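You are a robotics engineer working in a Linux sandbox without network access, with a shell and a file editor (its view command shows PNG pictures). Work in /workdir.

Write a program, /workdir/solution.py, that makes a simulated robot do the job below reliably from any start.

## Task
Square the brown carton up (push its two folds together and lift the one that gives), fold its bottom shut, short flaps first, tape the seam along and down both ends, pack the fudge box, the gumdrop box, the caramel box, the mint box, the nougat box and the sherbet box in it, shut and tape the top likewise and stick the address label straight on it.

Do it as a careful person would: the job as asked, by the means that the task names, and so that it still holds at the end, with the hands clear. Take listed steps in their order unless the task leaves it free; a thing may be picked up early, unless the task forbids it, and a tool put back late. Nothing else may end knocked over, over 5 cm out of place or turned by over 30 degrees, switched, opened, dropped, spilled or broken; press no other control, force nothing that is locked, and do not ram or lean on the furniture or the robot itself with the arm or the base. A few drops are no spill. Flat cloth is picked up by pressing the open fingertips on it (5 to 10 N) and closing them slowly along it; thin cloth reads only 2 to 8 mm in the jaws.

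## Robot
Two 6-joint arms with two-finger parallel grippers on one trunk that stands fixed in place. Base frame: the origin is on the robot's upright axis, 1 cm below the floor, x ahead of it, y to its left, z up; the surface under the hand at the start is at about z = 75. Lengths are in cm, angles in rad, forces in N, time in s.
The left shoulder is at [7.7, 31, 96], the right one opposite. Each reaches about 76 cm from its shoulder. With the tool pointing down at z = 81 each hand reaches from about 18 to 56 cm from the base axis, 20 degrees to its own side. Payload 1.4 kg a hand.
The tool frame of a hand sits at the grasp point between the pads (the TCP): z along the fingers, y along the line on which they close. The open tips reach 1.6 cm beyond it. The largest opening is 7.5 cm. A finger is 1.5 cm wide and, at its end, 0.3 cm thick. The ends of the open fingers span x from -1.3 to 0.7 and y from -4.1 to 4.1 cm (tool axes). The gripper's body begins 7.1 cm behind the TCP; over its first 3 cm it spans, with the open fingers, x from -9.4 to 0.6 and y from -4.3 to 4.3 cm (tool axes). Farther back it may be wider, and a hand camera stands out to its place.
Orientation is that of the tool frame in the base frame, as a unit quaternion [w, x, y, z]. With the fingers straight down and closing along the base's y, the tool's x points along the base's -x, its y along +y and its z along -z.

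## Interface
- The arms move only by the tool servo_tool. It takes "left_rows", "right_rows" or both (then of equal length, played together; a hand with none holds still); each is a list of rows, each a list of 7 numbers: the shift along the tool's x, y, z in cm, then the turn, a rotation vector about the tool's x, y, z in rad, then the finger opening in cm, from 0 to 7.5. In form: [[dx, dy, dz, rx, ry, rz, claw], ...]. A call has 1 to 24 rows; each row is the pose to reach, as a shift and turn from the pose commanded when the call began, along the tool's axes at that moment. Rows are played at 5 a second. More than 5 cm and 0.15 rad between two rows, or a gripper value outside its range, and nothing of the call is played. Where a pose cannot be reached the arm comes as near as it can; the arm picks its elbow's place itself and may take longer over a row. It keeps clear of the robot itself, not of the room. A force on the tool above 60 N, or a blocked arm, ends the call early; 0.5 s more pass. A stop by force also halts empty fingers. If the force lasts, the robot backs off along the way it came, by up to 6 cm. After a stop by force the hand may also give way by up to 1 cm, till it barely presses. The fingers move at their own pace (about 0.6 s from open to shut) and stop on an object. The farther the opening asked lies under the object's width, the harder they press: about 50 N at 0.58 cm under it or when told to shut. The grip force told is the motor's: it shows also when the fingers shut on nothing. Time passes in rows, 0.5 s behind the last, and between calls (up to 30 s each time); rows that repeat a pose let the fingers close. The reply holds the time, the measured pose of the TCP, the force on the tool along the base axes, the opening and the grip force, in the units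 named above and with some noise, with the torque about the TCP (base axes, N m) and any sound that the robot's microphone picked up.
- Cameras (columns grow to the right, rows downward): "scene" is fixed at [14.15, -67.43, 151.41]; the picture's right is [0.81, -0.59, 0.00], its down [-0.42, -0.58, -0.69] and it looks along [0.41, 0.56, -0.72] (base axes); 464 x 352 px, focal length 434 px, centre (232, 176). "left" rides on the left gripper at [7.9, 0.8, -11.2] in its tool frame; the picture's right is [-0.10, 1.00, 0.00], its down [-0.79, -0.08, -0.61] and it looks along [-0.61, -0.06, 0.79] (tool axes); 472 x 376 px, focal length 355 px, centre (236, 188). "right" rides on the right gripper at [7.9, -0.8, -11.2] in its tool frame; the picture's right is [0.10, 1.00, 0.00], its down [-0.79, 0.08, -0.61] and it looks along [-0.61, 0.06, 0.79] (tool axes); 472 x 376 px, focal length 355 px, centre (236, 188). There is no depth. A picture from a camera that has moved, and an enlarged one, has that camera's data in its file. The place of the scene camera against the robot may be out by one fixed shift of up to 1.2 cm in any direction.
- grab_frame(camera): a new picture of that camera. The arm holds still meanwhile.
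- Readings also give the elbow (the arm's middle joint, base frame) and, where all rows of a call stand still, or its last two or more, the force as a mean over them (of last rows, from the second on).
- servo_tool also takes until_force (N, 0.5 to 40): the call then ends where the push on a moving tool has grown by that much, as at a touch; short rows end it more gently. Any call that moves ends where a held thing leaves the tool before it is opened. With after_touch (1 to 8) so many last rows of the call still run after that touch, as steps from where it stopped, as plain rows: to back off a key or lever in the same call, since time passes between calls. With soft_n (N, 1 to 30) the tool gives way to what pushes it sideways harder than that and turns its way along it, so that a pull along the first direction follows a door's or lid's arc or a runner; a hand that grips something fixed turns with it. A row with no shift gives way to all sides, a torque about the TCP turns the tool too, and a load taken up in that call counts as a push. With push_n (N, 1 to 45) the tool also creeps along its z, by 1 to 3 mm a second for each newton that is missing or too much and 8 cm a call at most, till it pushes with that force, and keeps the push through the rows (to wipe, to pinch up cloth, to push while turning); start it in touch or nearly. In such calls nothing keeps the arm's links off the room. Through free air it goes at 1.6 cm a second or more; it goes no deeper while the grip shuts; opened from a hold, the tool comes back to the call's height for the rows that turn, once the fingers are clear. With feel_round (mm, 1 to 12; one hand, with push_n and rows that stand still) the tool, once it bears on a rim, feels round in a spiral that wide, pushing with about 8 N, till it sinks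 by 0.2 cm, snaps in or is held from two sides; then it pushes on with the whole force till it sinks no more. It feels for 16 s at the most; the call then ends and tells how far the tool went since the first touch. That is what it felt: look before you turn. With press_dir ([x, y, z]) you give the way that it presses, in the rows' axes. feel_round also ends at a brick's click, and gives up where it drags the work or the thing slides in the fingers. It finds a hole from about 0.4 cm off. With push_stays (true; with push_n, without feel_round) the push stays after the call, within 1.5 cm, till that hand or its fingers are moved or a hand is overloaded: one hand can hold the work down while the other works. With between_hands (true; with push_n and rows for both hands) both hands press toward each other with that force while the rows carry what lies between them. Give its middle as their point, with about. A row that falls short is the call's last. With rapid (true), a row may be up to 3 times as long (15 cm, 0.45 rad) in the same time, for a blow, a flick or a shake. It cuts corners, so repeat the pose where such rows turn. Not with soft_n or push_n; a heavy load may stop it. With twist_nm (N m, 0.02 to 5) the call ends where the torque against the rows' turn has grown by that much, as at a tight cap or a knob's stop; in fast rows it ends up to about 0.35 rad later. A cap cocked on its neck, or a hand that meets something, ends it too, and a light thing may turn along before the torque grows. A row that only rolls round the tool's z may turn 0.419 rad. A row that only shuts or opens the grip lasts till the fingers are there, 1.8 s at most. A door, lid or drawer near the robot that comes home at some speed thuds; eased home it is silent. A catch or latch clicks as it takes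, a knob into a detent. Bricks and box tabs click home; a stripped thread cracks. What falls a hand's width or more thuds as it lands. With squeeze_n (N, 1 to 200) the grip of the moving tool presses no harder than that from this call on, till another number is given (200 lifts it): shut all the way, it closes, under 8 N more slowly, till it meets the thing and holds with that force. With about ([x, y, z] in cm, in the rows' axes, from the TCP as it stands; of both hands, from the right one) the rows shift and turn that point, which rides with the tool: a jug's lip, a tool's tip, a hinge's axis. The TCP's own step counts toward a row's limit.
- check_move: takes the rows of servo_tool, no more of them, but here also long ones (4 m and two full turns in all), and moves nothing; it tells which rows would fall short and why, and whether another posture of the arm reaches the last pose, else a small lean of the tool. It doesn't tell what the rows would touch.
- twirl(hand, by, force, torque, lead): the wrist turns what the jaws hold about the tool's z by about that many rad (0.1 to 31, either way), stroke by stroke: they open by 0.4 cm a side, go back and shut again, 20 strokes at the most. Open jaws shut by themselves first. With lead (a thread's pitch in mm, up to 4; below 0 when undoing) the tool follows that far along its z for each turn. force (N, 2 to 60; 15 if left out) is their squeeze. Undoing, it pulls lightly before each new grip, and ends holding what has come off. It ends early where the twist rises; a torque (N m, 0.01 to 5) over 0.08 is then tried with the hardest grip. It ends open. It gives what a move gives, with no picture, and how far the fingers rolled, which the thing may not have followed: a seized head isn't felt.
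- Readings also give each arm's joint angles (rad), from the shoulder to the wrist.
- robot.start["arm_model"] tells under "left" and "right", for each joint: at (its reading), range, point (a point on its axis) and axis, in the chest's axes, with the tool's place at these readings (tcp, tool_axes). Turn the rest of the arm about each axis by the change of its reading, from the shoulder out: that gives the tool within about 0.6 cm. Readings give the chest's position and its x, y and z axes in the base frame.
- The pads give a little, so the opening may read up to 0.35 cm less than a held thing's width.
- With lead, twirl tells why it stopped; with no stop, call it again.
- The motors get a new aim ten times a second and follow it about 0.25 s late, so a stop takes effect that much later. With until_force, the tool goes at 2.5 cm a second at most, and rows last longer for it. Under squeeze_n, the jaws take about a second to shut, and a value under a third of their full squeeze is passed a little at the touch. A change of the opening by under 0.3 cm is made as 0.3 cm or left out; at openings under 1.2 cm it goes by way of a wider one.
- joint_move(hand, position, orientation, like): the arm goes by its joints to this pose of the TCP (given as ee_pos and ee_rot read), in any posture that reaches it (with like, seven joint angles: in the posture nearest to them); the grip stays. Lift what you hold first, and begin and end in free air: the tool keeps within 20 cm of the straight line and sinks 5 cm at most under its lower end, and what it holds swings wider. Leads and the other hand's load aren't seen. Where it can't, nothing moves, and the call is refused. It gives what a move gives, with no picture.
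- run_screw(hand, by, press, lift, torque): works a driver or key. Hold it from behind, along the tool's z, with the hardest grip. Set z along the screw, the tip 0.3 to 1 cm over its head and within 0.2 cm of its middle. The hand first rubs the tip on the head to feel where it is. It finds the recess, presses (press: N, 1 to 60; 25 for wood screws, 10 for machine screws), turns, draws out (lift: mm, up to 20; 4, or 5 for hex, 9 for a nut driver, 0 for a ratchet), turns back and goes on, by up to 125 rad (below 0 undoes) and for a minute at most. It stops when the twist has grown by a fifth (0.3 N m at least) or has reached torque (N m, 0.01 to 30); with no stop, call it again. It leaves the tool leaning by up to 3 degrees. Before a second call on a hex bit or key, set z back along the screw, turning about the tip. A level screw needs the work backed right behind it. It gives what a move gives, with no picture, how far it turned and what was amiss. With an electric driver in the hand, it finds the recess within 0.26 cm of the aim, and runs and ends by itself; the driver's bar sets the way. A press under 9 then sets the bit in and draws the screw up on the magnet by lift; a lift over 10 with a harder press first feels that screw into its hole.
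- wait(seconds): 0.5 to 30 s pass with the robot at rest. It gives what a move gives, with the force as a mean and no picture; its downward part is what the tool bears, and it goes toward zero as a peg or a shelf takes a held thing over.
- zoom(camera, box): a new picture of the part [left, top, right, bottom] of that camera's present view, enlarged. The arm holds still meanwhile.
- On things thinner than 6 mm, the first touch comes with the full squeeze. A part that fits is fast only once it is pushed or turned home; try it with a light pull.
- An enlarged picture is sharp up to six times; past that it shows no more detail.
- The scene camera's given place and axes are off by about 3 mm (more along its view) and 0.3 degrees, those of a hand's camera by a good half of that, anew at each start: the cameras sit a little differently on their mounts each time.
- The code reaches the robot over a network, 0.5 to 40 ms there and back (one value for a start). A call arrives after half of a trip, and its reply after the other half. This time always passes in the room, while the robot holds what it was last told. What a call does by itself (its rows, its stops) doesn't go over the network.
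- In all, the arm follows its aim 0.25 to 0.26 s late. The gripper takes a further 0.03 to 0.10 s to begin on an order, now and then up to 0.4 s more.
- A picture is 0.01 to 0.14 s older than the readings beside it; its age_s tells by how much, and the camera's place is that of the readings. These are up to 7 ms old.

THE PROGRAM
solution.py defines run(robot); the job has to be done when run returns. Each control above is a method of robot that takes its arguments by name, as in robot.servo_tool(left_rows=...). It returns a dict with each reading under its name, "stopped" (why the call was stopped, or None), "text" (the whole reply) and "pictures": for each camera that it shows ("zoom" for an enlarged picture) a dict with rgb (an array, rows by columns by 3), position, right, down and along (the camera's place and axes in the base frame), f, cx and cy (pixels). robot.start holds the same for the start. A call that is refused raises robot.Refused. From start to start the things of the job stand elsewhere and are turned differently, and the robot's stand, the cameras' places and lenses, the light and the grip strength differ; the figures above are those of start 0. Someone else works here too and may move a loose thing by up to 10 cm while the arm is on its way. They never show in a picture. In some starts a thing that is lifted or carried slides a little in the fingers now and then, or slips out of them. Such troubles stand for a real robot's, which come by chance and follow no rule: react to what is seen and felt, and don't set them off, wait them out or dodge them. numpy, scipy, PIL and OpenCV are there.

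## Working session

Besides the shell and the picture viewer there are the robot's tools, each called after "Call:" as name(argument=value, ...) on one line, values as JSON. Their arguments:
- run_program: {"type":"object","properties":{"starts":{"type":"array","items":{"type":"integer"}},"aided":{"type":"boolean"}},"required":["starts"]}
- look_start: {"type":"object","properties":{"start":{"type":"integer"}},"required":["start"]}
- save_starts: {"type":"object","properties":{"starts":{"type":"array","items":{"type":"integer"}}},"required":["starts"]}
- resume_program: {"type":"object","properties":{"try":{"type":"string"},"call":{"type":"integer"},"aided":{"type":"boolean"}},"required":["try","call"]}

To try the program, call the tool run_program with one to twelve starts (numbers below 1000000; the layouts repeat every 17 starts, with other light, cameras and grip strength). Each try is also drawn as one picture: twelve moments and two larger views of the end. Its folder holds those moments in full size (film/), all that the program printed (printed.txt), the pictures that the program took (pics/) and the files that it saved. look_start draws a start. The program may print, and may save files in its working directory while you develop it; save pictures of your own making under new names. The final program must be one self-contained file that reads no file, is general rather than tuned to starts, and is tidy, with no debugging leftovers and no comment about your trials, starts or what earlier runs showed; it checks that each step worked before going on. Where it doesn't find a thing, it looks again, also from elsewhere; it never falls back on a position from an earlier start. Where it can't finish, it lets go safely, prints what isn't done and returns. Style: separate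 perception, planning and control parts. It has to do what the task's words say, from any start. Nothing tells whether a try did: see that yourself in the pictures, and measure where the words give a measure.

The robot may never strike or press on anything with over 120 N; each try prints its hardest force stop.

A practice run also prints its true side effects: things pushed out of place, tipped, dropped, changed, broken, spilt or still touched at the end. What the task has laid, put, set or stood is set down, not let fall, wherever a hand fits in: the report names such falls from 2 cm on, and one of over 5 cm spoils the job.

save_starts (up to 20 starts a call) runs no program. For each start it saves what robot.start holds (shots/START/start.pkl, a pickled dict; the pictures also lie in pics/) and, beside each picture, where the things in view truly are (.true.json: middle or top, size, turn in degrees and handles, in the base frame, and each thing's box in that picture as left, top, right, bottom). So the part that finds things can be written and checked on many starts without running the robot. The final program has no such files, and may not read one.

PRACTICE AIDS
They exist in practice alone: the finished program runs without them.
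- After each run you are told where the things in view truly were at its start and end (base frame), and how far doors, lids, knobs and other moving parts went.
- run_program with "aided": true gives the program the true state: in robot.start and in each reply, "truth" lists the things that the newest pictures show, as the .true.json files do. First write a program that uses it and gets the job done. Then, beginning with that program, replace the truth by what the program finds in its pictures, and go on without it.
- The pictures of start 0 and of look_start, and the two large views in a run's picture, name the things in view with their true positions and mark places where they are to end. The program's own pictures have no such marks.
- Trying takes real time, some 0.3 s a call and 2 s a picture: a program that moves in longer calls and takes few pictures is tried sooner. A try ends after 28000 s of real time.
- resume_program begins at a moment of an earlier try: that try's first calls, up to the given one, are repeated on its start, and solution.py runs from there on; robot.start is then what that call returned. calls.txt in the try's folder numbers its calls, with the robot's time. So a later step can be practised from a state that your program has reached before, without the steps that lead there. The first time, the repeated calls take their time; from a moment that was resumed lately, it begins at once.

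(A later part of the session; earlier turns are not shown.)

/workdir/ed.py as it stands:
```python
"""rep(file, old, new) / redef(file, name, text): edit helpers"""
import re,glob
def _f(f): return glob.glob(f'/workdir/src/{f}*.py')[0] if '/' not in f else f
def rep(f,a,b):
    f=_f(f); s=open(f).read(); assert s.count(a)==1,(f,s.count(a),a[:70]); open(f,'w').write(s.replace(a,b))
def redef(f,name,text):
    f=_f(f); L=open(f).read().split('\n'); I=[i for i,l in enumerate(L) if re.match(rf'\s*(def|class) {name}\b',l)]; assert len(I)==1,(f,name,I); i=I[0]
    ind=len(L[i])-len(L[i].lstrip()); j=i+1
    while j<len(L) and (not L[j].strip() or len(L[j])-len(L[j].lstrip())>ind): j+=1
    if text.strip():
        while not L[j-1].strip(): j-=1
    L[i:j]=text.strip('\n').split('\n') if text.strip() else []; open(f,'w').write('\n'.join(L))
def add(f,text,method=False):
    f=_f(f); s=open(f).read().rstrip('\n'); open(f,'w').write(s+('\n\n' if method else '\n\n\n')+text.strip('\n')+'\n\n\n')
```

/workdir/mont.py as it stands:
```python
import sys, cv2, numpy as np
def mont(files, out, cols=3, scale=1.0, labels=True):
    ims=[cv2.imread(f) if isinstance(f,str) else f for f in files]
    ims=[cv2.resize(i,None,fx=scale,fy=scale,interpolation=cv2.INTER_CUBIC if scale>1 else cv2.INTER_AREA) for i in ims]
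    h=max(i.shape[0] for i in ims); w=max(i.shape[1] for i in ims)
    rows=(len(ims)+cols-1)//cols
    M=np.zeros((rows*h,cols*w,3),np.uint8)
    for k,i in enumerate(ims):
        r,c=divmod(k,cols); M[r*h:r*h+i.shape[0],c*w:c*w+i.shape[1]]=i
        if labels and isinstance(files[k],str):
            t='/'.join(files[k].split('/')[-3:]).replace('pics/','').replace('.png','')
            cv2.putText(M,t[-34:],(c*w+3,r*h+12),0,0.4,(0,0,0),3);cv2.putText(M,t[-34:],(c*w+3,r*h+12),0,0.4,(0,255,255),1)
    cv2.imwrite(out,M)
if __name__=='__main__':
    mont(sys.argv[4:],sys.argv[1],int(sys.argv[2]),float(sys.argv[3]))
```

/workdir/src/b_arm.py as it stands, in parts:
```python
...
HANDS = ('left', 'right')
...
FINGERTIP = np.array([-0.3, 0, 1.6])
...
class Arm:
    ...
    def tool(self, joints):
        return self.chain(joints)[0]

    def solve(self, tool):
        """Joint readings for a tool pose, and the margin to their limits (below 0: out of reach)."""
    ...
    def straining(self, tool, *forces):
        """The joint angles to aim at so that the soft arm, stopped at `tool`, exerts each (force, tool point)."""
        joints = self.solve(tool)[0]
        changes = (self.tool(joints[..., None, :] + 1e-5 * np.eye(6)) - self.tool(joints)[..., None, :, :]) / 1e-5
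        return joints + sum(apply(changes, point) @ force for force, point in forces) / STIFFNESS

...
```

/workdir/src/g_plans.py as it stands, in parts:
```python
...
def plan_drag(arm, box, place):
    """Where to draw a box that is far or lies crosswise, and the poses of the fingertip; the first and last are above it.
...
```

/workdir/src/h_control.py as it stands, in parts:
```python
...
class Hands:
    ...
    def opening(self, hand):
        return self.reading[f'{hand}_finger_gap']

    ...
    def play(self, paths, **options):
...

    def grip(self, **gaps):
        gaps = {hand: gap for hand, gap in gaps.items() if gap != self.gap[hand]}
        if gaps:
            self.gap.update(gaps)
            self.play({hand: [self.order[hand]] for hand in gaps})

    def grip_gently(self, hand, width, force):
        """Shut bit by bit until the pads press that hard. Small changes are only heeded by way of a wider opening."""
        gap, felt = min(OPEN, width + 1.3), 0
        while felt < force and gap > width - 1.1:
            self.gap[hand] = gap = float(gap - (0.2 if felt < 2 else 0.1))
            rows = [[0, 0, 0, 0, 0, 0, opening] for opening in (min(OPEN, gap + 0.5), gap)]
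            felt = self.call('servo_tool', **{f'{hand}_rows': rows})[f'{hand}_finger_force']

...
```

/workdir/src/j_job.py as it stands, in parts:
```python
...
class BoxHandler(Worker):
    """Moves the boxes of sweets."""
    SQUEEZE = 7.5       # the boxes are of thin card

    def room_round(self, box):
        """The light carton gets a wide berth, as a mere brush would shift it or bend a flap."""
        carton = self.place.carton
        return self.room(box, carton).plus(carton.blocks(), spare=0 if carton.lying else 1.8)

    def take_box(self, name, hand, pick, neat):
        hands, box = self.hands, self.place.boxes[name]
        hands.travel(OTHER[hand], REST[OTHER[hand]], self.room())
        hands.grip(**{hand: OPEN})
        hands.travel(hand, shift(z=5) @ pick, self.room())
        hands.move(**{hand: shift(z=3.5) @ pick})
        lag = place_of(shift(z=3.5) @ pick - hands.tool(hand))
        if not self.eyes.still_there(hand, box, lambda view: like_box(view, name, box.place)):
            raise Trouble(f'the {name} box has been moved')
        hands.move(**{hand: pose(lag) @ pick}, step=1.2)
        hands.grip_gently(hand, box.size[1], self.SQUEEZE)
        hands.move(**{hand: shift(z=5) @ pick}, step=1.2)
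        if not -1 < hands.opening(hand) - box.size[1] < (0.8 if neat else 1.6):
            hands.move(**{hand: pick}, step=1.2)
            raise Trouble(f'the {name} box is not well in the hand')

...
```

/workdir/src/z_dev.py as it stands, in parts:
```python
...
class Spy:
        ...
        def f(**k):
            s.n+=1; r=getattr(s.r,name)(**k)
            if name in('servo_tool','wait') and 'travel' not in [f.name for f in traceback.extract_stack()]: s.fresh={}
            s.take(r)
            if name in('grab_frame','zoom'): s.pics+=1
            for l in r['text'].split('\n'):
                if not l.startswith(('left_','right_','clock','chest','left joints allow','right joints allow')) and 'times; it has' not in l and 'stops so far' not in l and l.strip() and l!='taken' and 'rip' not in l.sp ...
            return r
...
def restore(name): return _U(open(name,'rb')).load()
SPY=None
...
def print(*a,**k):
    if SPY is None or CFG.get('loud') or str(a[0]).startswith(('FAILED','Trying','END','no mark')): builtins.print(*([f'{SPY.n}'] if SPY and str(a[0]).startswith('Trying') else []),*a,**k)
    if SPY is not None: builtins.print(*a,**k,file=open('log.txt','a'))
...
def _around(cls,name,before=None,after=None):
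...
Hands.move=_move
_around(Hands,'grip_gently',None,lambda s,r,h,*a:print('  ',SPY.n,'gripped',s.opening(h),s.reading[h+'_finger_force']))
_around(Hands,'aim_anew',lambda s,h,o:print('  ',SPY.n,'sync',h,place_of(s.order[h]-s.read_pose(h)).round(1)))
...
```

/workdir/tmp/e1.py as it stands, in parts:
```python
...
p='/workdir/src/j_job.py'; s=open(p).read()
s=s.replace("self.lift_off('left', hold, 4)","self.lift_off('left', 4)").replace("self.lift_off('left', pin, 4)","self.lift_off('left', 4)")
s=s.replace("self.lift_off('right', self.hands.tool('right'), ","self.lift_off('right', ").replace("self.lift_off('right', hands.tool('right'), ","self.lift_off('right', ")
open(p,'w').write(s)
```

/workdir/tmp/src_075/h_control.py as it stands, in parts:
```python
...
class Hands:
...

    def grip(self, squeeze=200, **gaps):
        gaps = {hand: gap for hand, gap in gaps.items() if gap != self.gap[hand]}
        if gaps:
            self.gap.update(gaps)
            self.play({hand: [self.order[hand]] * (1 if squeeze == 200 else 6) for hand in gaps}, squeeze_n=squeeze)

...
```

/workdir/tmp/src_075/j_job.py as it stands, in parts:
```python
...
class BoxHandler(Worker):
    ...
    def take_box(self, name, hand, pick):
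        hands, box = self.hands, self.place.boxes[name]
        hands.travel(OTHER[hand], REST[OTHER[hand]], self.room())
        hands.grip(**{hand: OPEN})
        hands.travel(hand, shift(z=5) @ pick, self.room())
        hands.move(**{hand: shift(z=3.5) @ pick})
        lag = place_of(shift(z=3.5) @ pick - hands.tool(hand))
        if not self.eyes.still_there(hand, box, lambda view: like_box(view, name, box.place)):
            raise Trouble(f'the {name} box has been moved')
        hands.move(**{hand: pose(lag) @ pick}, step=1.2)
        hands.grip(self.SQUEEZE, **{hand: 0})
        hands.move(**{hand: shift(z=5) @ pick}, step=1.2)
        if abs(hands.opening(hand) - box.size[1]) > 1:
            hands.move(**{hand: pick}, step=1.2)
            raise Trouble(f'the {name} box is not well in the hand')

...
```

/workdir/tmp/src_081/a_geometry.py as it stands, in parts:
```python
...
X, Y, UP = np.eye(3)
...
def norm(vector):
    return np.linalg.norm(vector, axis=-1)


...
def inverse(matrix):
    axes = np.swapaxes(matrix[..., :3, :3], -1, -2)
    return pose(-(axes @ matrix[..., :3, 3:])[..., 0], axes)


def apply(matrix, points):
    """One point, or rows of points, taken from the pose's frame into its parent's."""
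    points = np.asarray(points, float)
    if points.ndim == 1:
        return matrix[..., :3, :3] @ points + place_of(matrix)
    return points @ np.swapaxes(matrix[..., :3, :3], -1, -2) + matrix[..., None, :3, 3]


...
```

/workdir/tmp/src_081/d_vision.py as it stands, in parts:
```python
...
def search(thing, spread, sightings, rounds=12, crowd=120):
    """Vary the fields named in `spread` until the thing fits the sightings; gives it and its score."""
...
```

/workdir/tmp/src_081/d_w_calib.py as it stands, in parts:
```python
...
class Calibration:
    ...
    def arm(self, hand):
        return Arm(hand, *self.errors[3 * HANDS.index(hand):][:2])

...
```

Call:
run_program(starts=[1,3], aided=true)

```text
start 1: the program ran to its end; ended at 1123 s after 686 calls; force stops 0; side effects: parcel fudge broken; picture: runs/091_start1/film.png
truly, at the start (base frame, cm): brown carton middle [46.5, -4.1, 74.3], turned -95.0 degrees; fudge box middle [42.2, 34.6, 75.9], turned 44.0 degrees; brown carton inside top [42.1, -3.7, 83.0], turned -95.0 degrees; gumdrop box middle [64.3, 24.8, 75.6], turned 28.0 degrees; caramel box middle [53.7, 21.0, 75.8], turned -161.0 degrees; mint box middle [40.2, 19.8, 75.3], turned 95.0 degrees; nougat box middle [65.6, -2.1, 75.6], turned 171.0 degrees; sherbet box middle [74.4, 9.6, 75.7], turned -69.0 degrees; address label middle [61.4, -41.0, 81.7], turned -95.0 degrees; brown carton left bottom flap middle [37.8, 0.2, 75.0], turned to 0.0 degrees (shut 90.0, open 0.0); brown carton front bottom flap middle [37.2, -3.3, 74.3], turned to 0.0 degrees (shut 90.0, open 0.0); brown carton left wall middle [46.8, -0.6, 75.0], turned to 2.0 degrees (shut 90.0, open 0.0); red tape gun middle [44.2, -52.7, 77.0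], turned 5.0 degrees; brown carton left top flap middle [55.8, -1.4, 75.0], turned to 0.0 degrees (shut 90.0, open 0.0); brown carton right bottom flap middle [35.8, -23.7, 74.6], turned to -0.0 degrees (shut 90.0, open 0.0); brown carton back bottom flap middle [35.7, -20.2, 75.3], turned to 0.0 degrees (shut 90.0, open 0.0)
truly, at the end (base frame, cm): brown carton middle [46.5, -4.1, 74.3], turned -95.0 degrees; fudge box middle [40.6, 33.8, 75.9], turned 48.0 degrees; gumdrop box middle [66.5, 26.2, 75.6], turned 49.0 degrees; caramel box middle [50.9, 21.4, 75.8], turned -132.0 degrees; mint box middle [40.3, 20.7, 75.3], turned 96.0 degrees; nougat box middle [65.6, -2.1, 75.6], turned 171.0 degrees; sherbet box middle [74.4, 9.6, 75.7], turned -69.0 degrees; brown carton left top flap middle [55.8, -1.4, 75.0], turned to 0.0 degrees (shut 90.0, open 0.0); brown carton front top flap middle [55.8, -4.9, 74.3], turned to 0.0 degrees (shut 90.0, open 0.0); brown carton left wall middle [46.8, -0.6, 75.0], turned to 2.0 degrees (shut 90.0, open 0.0); leaflet middle [88.8, -6.2, 87.4], turned -95.0 degrees; brown carton left bottom flap middle [37.8, 0.2, 75.0], turned to 0.0 degrees (shut 90.0, open 0.0); brown carton front bottom flap middle [37.2, -3.3, 74.3], turned to 0.0 degrees (shut 90.0, open 0.0); brown carton back top flap middle [54.4, -21.8, 75.3], turned to 0.0 degrees (shut 90.0, open 0.0); brown carton back wall middle [45.0, -21.0, 75.3], turned to 178.0 degrees (shut 90.0, open 0.0)
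truly, parts that move: brown carton left bottom flap turns from 90 (shut) to 0 (open) degrees: 0 at the start, 0 to 0 on the way, 0 at the end; brown carton front bottom flap turns from 90 (shut) to 0 (open) degrees: 0 at the start, 0 to 0 on the way, 0 at the end; brown carton left wall turns from 90 (shut) to 0 (open) degrees: 2 at the start, 2 to 2 on the way, 2 at the end; brown carton left top flap turns from 90 (shut) to 0 (open) degrees: 0 at the start, 0 to 0 on the way, 0 at the end; brown carton right bottom flap turns from 90 (shut) to 0 (open) degrees: -0 at the start, -0 to -0 on the way, -0 at the end; brown carton back bottom flap turns from 90 (shut) to 0 (open) degrees: 0 at the start, 0 to 0 on the way, 0 at the end; brown carton right wall turns from 90 (shut) to 0 (open) degrees: 2 at the start, 2 to 2 on the way, 2 at the end; brown carton back wall turns from 90 (shut) to 0 (open) degrees: 178 at the start, 178 to 178 on the way, 178 at the end

start 3: the program ran to its end; ended at 1025 s after 612 calls; force stops 0; side effects: parcel gumdrops broken; parcel caramels broken; parcel mints broken; parcel nougat broken; parcel sherbets broken; picture: runs/091_start3/film.png
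truly, at the start (base frame, cm): brown carton middle [49.7, 18.0, 75.0], turned -86.0 degrees; fudge box middle [40.7, 34.8, 76.5], turned 86.0 degrees; brown carton inside top [45.2, 17.6, 83.7], turned -86.0 degrees; gumdrop box middle [27.9, 14.9, 76.2], turned -171.0 degrees; caramel box middle [46.1, 46.8, 76.4], turned -153.0 degrees; mint box middle [56.2, 37.7, 75.9], turned 46.0 degrees; nougat box middle [30.0, 36.3, 76.2], turned -84.0 degrees; sherbet box middle [57.1, 48.2, 76.3], turned -173.0 degrees; address label middle [69.7, -22.1, 82.3], turned -104.0 degrees; brown carton back bottom flap middle [41.6, 0.3, 76.0], turned to 0.0 degrees (shut 90.0, open 0.0); brown carton right bottom flap middle [42.2, -3.1, 75.3], turned to -0.0 degrees (shut 90.0, open 0.0); brown carton front bottom flap middle [40.3, 17.3, 75.0], turned to 0.0 degrees (shut 90.0, open 0.0); brown carton left bottom flap middle [40.4, 20.8, 75.7], turned to 0.0 degrees (shut 90.0, open 0.0); brown carton back wall middle [50.9, 1.0, 76.0], turned to 178.0 degrees (shut 90.0, open 0.0); brown carton left wall middle [49.4, 21.5, 75.7], turned to 2.0 degrees (shut 90.0, open 0.0); brown carton back top flap middle [60.3, 1.7, 76.0], turned to 0.0 degrees (shut 90.0, open 0.0)
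truly, at the end (base frame, cm): brown carton middle [49.8, 17.0, 75.0], turned -85.0 degrees; fudge box middle [47.3, 32.9, 76.5], turned 90.0 degrees; brown carton inside top [45.3, 16.6, 83.7], turned -85.0 degrees; gumdrop box middle [27.8, 14.8, 76.2], turned -171.0 degrees; caramel box middle [46.2, 46.7, 76.4], turned -152.0 degrees; mint box middle [58.5, 37.1, 75.9], turned 27.0 degrees; nougat box middle [28.9, 36.5, 76.2], turned -68.0 degrees; sherbet box middle [61.0, 47.7, 76.3], turned 174.0 degrees; brown carton left top flap middle [58.4, 21.3, 75.7], turned to 0.0 degrees (shut 90.0, open 0.0); brown carton left wall middle [49.5, 20.5, 75.7], turned to 2.0 degrees (shut 90.0, open 0.0); brown carton front top flap middle [59.1, 17.8, 75.0], turned to 0.0 degrees (shut 90.0, open 0.0); brown carton left bottom flap middle [40.5, 19.7, 75.7], turned to 0.2 degrees (shut 90.0, open 0.0); brown carton front bottom flap middle [40.4, 16.2, 75.0], turned to 0.0 degrees (shut 90.0, open 0.0); leaflet middle [79.2, 10.6, 88.1], turned -85.0 degrees
truly, parts that move: brown carton back bottom flap turns from 90 (shut) to 0 (open) degrees: 0 at the start, 0 to 0 on the way, 0 at the end; brown carton right bottom flap turns from 90 (shut) to 0 (open) degrees: -0 at the start, -0 to -0 on the way, -0 at the end; brown carton front bottom flap turns from 90 (shut) to 0 (open) degrees: 0 at the start, 0 to 0 on the way, 0 at the end; brown carton left bottom flap turns from 90 (shut) to 0 (open) degrees: 0 at the start, 0 to 0.3 on the way, 0.2 at the end; brown carton back wall turns from 90 (shut) to 0 (open) degrees: 178 at the start, 178 to 178 on the way, 178 at the end; brown carton left wall turns from 90 (shut) to 0 (open) degrees: 2 at the start, 2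 to 2 on the way, 2 at the end; brown carton back top flap turns from 90 (shut) to 0 (open) degrees: 0 at the start, 0 to 0 on the way, 0 at the end; brown carton left top flap turns from 90 (shut) to 0 (open) degrees: 0 at the start, 0 to 0 on the way, 0 at the end
```

```bash
cd /workdir; for s in 1 3; do grep ^X runs/091_start$s/log.txt | awk -v s=$s '{printf "s%s %s %s %s n=%s %s |", s,$2,$3,$4,$5,$6; for(i=7;i<=NF;i++) if (i<17 || i>NF-2) printf " %s",$i; print ""}'; done
```

```text
s1 fudge 5.4 15/0 n=10 wait | 2.1:0.07/4>0.07 2.1:0.00/6>0.00 1.9:0.03/4>0.03 1.9:0.03/3>0.03 2.1:0.03/3>0.03 2.1:-0.04/6>-0.04 1.9:0.03/4>0.03 1.9:0.07/4>0.07 2.2:-0.04/5>-0.04 2.7:-0.38/11>-0.88
s1 mint 4.7 0/12 n=28 - | 2.3:0.16/4>0.16 2.3:0.16/5>0.16 2.5:0.09/8>0.09 2.4:0.16/4>0.16 2.5:0.16/5>0.16 2.5:0.16/5>0.16 2.5:0.13/8>0.13 2.3:0.16/5>0.16 2.6:0.13/8>0.13 2.5:0.16/5>0.16 2.4:0.16/5>0.16 2.5:0.16/5>0.16
s1 caramel 5.2 15/0 n=28 - | 2.3:0.04/9>0.04 2.1:0.04/9>0.04 2.3:0.04/9>0.04 2.3:0.04/8>0.04 2.3:0.04/9>0.04 2.3:0.04/8>0.04 2.1:0.04/10>0.04 2.1:0.16/4>0.16 2.3:0.08/8>0.08 2.1:0.04/8>0.04 2.6:-0.34/10>-0.34 3.1:-0.34/6>-0.34
s1 gumdrop 5.2 0/12 n=28 - | 1.9:0.31/4>0.31 2.1:0.31/8>0.31 1.9:0.31/6>0.31 1.9:0.31/6>0.31 1.9:0.31/6>0.31 2.4:0.27/9>0.27 2.1:0.31/6>0.31 2.1:0.27/5>0.27 2.0:0.31/6>0.31 2.2:0.31/8>0.31 2.6:0.27/8>0.27 2.1:0.27/9>0.27
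s3 fudge 5.1 15/0 n=28 - | 1.9:0.70/5>0.70 2.5:-0.23/4>-0.23 2.0:0.61/6>0.61 2.6:-0.26/7>-0.26 1.9:0.67/4>0.67 2.5:-0.26/6>-0.26 1.9:0.70/5>0.70 2.5:-0.23/5>-0.23 1.9:0.64/8>0.64 2.5:-0.23/5>-0.23 1.7:0.67/3>0.67 2.3:-0.26/5>-0.26
s3 mint 4.4 0/12 n=17 close | 2.6:0.18/5>0.18 2.8:0.09/8>0.09 2.7:0.15/6>0.12 3.6:-0.17/4>-0.14 2.9:-0.11/5>-0.11 2.9:-0.14/4>-0.14 2.9:-0.11/5>-0.11 2.9:-0.14/4>-0.14 3.0:-0.14/8>-0.14 2.8:-0.14/5>-0.14 2.8:-0.14/5>-0.14 3.6:-0.25/6CRACK>-0.25
s3 caramel 4.9 15/0 n=4 close | 2.1:0.67/7>0.67 2.5:-0.14/5>-0.14 1.8:0.64/19>0.70 3.4:-0.58/15CRACK>-0.67
s3 gumdrop 4.9 0/12 n=1 close | 3.2:-0.32/0CRACK>-0.84
s3 nougat 4.3 15/0 n=5 close | 2.5:0.51/6>0.51 3.1:-0.27/5>-0.27 2.5:0.37/7>0.37 3.2:-0.38/6>-0.38 2.5:0.05/11CRACK>-0.62
s3 sherbet 4.7 0/12 n=28 close | 5.5:1.27/4>1.27 2.5:-0.03/7>-0.03 2.3:0.35/5>0.35 3.6:0.32/5>0.32 2.3:0.29/8>0.29 2.3:0.55/9>0.55 2.1:0.64/4>0.64 1.9:0.67/4>0.67 2.5:0.08/6>0.08 2.3:0.26/9>0.26 2.8:0.29/6>0.29 2.8:0.20/5CRACK>0.20
```

```bash
cd /workdir
python - <<'EOF'
from ed import *
redef('h_','grip_gently','')
rep('h_','''    def grip(self, **gaps):''','''    def grip(self, squeeze=200, **gaps):''')
rep('h_','''self.play({hand: [self.order[hand]] for hand in gaps})''','''self.play({hand: [self.order[hand]] for hand in gaps}, squeeze_n=squeeze)''')
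rep('j_','''hands.grip_gently(hand, box.size[1], self.SQUEEZE)''','''hands.grip(self.SQUEEZE, **{hand: 0})''')
rep('j_','''SQUEEZE = 7.5 ''','''SQUEEZE = 5   ''')
rep('z_',"""_around(Hands,'grip_gently',None,lambda s,r,h,*a:print('  ',SPY.n,'gripped',s.opening(h),s.reading[h+'_finger_force']))""","""_around(Hands,'grip',None,lambda s,r,*a:a and print('  ',SPY.n,'gripped',[(s.opening(h),s.reading[h+'_finger_force']) for h in HANDS]))""")
EOF
./build; grep -n "shove_box" -B3 -A4 runs/084_start0/log.txt | cut -c1-200 | head -50; grep -n "shove_box" -B2 -A3 runs/084_start14/log.txt | cut -c1-200 | head -24
```

```text
28-   153 . move_box:6 | l tip -64.1 -15.9 1.3 lag 0.1 -0.1 -0.5 F 0 -1 2 g5.0
29-   155 . move_box:11 | l tip -63.8 -16.3 5.7 lag -0.2 0.2 0.1 F 0 0 -3 g7.5
30-   164 nougat (74.6,-2.7,-74) [8.2 4.6 2.9] (array([ 0.5, -0.2,  0. ]), -2, [4.5, 8.1, 2.8])
31:   171 . shove_box:9 | l tip -27.0 16.2 5.9 lag 0.3 -0.1 -0.0 F 0 1 -1 g0.0
32-   172    = T(46.2,-21.3,-97) t90 c2 
33-   181 nougat (74.5,-2.6,109) [8.  4.4 2.8] (array([ 0.4, -0.1, -0. ]), 1, [4.5, 8.1, 2.8])
34:   186 . shove_box:9 | l tip -26.9 16.1 5.8 lag 0.3 -0.1 0.0 F 2 3 -4 g0.0
35-   187    = T(46.2,-21.3,-97) t89 c2 
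36-   196 nougat (74.4,-2.6,108) [8.  4.4 2.8] (array([ 0.2, -0.2, -0. ]), 0, [4.5, 8.1, 2.8])
37:   201 . shove_box:9 | l tip -26.9 16.0 5.7 lag 0.4 -0.1 0.1 F 1 1 -2 g0.0
38-   202    = T(46.2,-21.3,-97) t89 c2 
39-   211 nougat (74.4,-2.7,109) [7.9 4.4 2.8] (array([ 0.3, -0.3, -0. ]), 1, [4.5, 8.1, 2.8])
40:   216 . shove_box:9 | l tip -26.7 16.2 6.0 lag 0.3 -0.2 -0.3 F 2 3 -2 g0.0
41-   217    = T(46.2,-21.3,-97) t89 c2 
42-   226 nougat (74.4,-2.6,109) [7.9 4.4 2.8] (array([ 0.4, -0.2, -0. ]), 1, [4.5, 8.1, 2.8])
43:   231 . shove_box:9 | l tip -26.8 16.2 6.0 lag 0.3 -0.2 -0.2 F 1 3 -2 g0.0
44-   232    = T(46.2,-21.3,-97) t89 c2 
45-   241 nougat (74.2,-2.6,108) [7.9 4.4 2.8] (array([ 0.2, -0.3, -0. ]), 0, [4.5, 8.1, 2.8])
46:   246 . shove_box:9 | l tip -26.9 16.0 6.0 lag 0.4 -0.2 -0.2 F -1 1 -1 g0.0
47-   247    = T(46.2,-21.3,-97) t89 c2 
48-FAILED make room for the carton 250 Trouble('it did not work in several tries') until:2084 < gather_boxes:2238 < run:3018
49-   251 end T(46.2,-21.3,-97) t89 c2 
21-   131 . move_box:11 | l tip -60.2 -8.6 5.4 lag -0.1 0.2 0.4 F -0 2 -1 g7.5
22-   139 nougat (68.7,15.2,-93) [7.4 4.1 2.6] (array([ 0. ,  0.1, -0.1]), 0, [4.1, 7.5, 2.6])
23:   144 . shove_box:9 | l tip -30.1 12.1 4.4 lag 0.4 0.5 1.2 F 0 0 -2 g0.0
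24-   145    = T(49.8,-11.1,-88) t89 c2 
25-   153 nougat (61.1,17.3,88) [7.3 4.1 2.6] (array([-0.1,  0.1, -0.1]), 0, [4.1, 7.5, 2.6])
26-   158 nougat (61.2,17.4,88) [7.3 4.1 2.6] (array([-0. ,  0.1, -0.1]), 0, [4.1, 7.5, 2.6])
--
32-   175 . move_box:11 | l tip -39.5 5.3 5.0 lag -0.2 0.5 0.9 F -0 2 -1 g7.5
33-   184 sherbet (73.1,2.2,-85) [6.8 4.5 2.8] (array([ 0.1, -0.1, -0.1]), -1, [4.5, 6.8, 2.8])
34:   190 . shove_box:9 | l tip -20.8 19.3 5.3 lag 0.1 -0.1 0.5 F 1 3 -3 g0.0
35-   191    = T(49.8,-11.0,-88) t89 c2 
36-   199 sherbet (69.1,7.9,98) [6.8 4.5 2.8] (array([-0. ,  0.2, -0.1]), -1, [4.5, 6.8, 2.8])
37:   202 . shove_box:9 | l tip -23.6 16.7 4.3 lag 0.2 0.5 1.5 F 1 2 -4 g0.0
38-   203    = T(49.8,-11.1,-88) t89 c2 
39-   211 sherbet (69.1,7.8,-82) [6.8 4.5 2.8] (array([-0.1,  0.1, -0.1]), -1, [4.5, 6.8, 2.8])
40-   216 sherbet (69.1,7.9,-81) [6.8 4.5 2.8] (array([-0.1,  0.2, -0.1]), 0, [4.5, 6.8, 2.8])
41:   219 . shove_box:9 | l tip -23.6 16.7 4.3 lag 0.3 0.5 1.5 F 1 1 -1 g0.0
42-   220    = T(49.8,-11.1,-88) t90 c2 
43-   228 sherbet (69.1,7.8,-81) [6.8 4.5 2.8] (array([-0.1,  0.1, -0.1]), 0, [4.5, 6.8, 2.8])
44-   233 sherbet (69.1,7.9,-82) [6.8 4.5 2.8] (array([-0.1,  0.2, -0.1]), -1, [4.5, 6.8, 2.8])
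45:   236 . shove_box:9 | l tip -23.4 16.8 4.5 lag 0.1 0.4 1.3 F 1 4 -2 g0.0
46-   237    = T(49.8,-11.1,-88) t90 c2 
47-   245 sherbet (69.1,7.7,-81) [6.8 4.5 2.8] (array([-0.1,  0.1, -0.1]), 0, [4.5, 6.8, 2.8])
48-   250 sherbet (69.1,7.8,-82) [6.8 4.5 2.8] (array([-0. ,  0.1, -0.1]), -1, [4.5, 6.8, 2.8])
```

```bash
cd /workdir && export PYTHONPATH=$PYTHONPATH:. OMP_NUM_THREADS=1 OPENBLAS_NUM_THREADS=1; cat S.py; cat tmp/d1.py; cat > tmp/d3.py <<'EOF'
from S import *
import glob,re,sys
for run in sys.argv[1:]:
  for d in sorted(glob.glob(f'runs/{run}_*')):
    L=open(d+'/log.txt').read().split('\n'); J=None
    looks=sorted(int(f[-8:-4]) for f in glob.glob(d+'/look*.pkl'))
    for i,l in enumerate(L):
        if 'shove_box' not in l or '| l' not in l: continue
        n=int(l.split()[0]); k=max(x for x in looks if x<n); q=restore(f'{d}/look{k:04d}.pkl'); box=q['r']; name=q['a'][0]
        J=J or restore(d+'/mark0.pkl')[0]; arm=J.hands.arm['left']; place=q['before']; place.boxes[name]=box
        try: goal,tools=plan_drag(arm,box,place)
        except NoWay: print(d,n,name,'nudge'); continue
        nxt=[x for x in L[i:] if re.match(rf'\s+\d+ {name} \(',x)][:1]; moved=np.nan
        if nxt: p=[float(v) for v in re.search(r'\(([-\d.]+),([-\d.]+)',nxt[0]).groups()]; moved=np.hypot(p[0]-box.x,p[1]-box.y)
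        v=(-UP@tools[1][:3,:3]); aim=arm.straining(tools[1],(-7*UP,FINGERTIP))
        print(d[5:],n,name,'r%.0f'%np.hypot(box.x-6,box.y-30),'edge/side/end',v.round(2),'moved %.1f/%.1f'%(moved,norm(goal.place-box.place)),'q',arm.solve(tools[1])[0].round(2),'m %.2f'%arm.solve(arm.tool(aim))[1],'dz %.1f'%(apply(arm.tool(aim),FINGERTIP)-apply(tools[1],FINGERTIP))[2],'on',apply(inverse(box.frame),apply(tools[1],FINGERTIP)).round(1))
EOF
python tmp/d3.py 084
```

```text
import glob,pickle,json,time,sys,os
for _f in sorted(glob.glob('/workdir/src/[a-z]_*.py')): exec(compile(open(_f).read(),_f,'exec'))
from mont import mont
np.set_printoptions(precision=2,suppress=True,linewidth=170)
def shot(s):
    T={}
    for f in glob.glob(f'/workdir/shots/{s}/pics/*.true.json'):
        for t in json.load(open(f))['things']: T[t['name']]=t
    return pickle.load(open(f'/workdir/shots/{s}/start.pkl','rb')),T
def draw(view,things,base=None,col=(255,255,0)):
    im=np.clip(np.exp(view.level)-4,0,255).astype(np.uint8)[...,::-1].copy() if base is None else base
    if base is None: im[cv2.morphologyEx(view.hidden.astype(np.uint8),cv2.MORPH_GRADIENT,np.ones((2,2)))>0]=(255,0,255)
    for t in things:
        if t is None: continue
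        for q in view.project(t.faces()): cv2.polylines(im,[np.clip(q*16,-1e6,1e6).astype(np.int32)],True,col,1,cv2.LINE_AA,4)
    return im
def grey3(a): return np.repeat(((a+1)*127).astype(np.uint8)[...,None],3,2)
from S import *
import glob,sys
for run in sorted(glob.glob('runs/081*')):
    J=restore(run+'/mark0.pkl')[0]; log=open(run+'/log.txt').read().split('\n'); prev=None
    fs=sorted(glob.glob(run+'/look*.pkl')); Ls=[(int(f[-8:-4]),restore(f)) for f in fs]; Ls=[(n,L) for n,L in Ls if L['name']=='look_at_box']
    sh=[int(l.split()[0]) for l in log if 'shove_box' in l]
    for (n,L),(m,M) in zip(Ls,Ls[1:]):
        if any(n<s<m for s in sh) and L['a']==M['a']:
            P=L['before']; b=P.boxes[L['a'][0]]=L['r']
            try: g,T=plan_drag(J.hands.arm['left'],b,P)
            except NoWay: print(run[5:],n,'nudge moved %.1f'%norm(M['r'].place-b.place)); continue
            print(run[5:],n,'n',(-UP@T[1][:3,:3]).round(2),'reach %.0f'%norm((b.place-[6,30,0])[:2]),'want %.1f moved %.1f'%(norm(g.place-b.place),norm(M['r'].place-b.place)),'J',J.hands.arm['left'].solve(T[1])[0].round(2))
084_start0 171 nougat r76 edge/side/end [ 0.   -0.85  0.53] moved 0.2/8.0 q [-0.49  1.55  0.46  0.16 -0.01  1.54] m 0.04 dz -9.3 on [-2.7 -1.   2.9]
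084_start0 186 nougat r76 edge/side/end [ 0.   -0.85  0.53] moved 0.1/8.0 q [-0.49  1.55  0.47  0.15 -0.01  1.54] m 0.05 dz -9.3 on [2.6 0.9 2.8]
084_start0 201 nougat r76 edge/side/end [ 0.   -0.85  0.53] moved 0.1/8.0 q [-0.49  1.53  0.51  0.13 -0.01  1.54] m 0.06 dz -9.3 on [2.6 0.9 2.8]
084_start0 216 nougat r76 edge/side/end [ 0.   -0.85  0.53] moved 0.1/8.0 q [-0.49  1.54  0.48  0.15 -0.01  1.54] m 0.05 dz -9.3 on [2.6 0.9 2.8]
084_start0 231 nougat r76 edge/side/end [ 0.   -0.85  0.53] moved 0.2/8.0 q [-0.49  1.54  0.49  0.14 -0.01  1.54] m 0.05 dz -9.3 on [2.6 0.9 2.8]
084_start0 246 nougat r76 edge/side/end [ 0.   -0.85  0.53] moved nan/8.0 q [-0.49  1.51  0.55  0.11 -0.01  1.54] m 0.08 dz -9.2 on [2.6 0.9 2.8]
084_start1 116 nougat r68 edge/side/end [0.   0.81 0.59] moved 5.2/1.8 q [-0.49  1.27  1.01 -0.04 -0.04 -1.52] m 0.41 dz -8.3 on [-2.7  0.   2.9]
084_start1 129 nougat r65 edge/side/end [ 0.   -0.62  0.79] moved 7.2/6.0 q [-0.48  1.16  1.01  0.34 -0.08  1.59] m 0.41 dz -6.3 on [2.7 0.  2.9]
084_start1 206 sherbet r72 edge/side/end [ 0.   -0.85  0.53] moved 7.9/7.3 q [-0.41  1.31  0.99 -0.12 -0.15  1.55] m 0.39 dz -8.6 on [-2.4  0.   3.1]
084_start14 144 nougat r64 edge/side/end [ 0.   -0.62  0.79] moved 7.9/6.5 q [-0.28  1.16  1.03  0.37 -0.04  1.63] m 0.42 dz -6.2 on [-2.3  0.   2.6]
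084_start14 190 sherbet r73 edge/side/end [ 0.   -0.85  0.53] moved 6.9/7.8 q [-0.45  1.4   0.8   0.01 -0.05  1.63] m 0.22 dz -9.0 on [-2.   0.   2.8]
084_start14 202 sherbet r67 edge/side/end [0.   0.77 0.64] moved 0.1/5.4 q [-0.31  1.23  1.04  0.08  0.01 -1.46] m 0.43 dz -7.8 on [-2.   0.   2.8]
084_start14 219 sherbet r67 edge/side/end [0.   0.77 0.64] moved 0.1/5.4 q [-0.31  1.23  1.04  0.08  0.01 -1.46] m 0.43 dz -7.8 on [2.  0.  2.8]
084_start14 236 sherbet r67 edge/side/end [0.   0.77 0.64] moved 0.2/5.4 q [-0.31  1.23  1.04  0.08  0.01 -1.46] m 0.43 dz -7.8 on [2.  0.  2.8]
084_start14 253 sherbet r67 edge/side/end [0.   0.77 0.64] moved 0.1/5.4 q [-0.31  1.23  1.04  0.08  0.01 -1.46] m 0.43 dz -7.8 on [2.  0.  2.8]
084_start14 270 sherbet r67 edge/side/end [0.   0.77 0.64] moved 0.1/5.4 q [-0.31  1.23  1.04  0.08  0.01 -1.46] m 0.43 dz -7.8 on [-2.   0.   2.8]
084_start16 201 sherbet r69 edge/side/end [0.   0.81 0.59] moved 0.6/7.1 q [-0.45  1.28  1.02  0.    0.05 -1.54] m 0.42 dz -8.1 on [2.2 0.  3. ]
084_start16 214 sherbet r68 edge/side/end [ 0.   -0.77  0.64] moved 0.1/7.1 q [-0.59  1.27  0.99  0.11 -0.07  1.52] m 0.39 dz -7.8 on [2.2 0.  3. ]
084_start16 232 sherbet r68 edge/side/end [0.   0.81 0.59] moved 5.0/7.0 q [-0.44  1.28  1.01  0.    0.05 -1.54] m 0.41 dz -8.1 on [2.3 0.  3.1]
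084_start16 245 sherbet r64 edge/side/end [0.   0.62 0.79] moved 1.5/6.3 q [-0.45  1.13  1.03  0.42  0.03 -1.51] m 0.43 dz -6.1 on [2.1 0.  4.7]
runs/084_start7 93 fudge nudge
runs/084_start7 105 fudge nudge
runs/084_start7 135 fudge nudge
```

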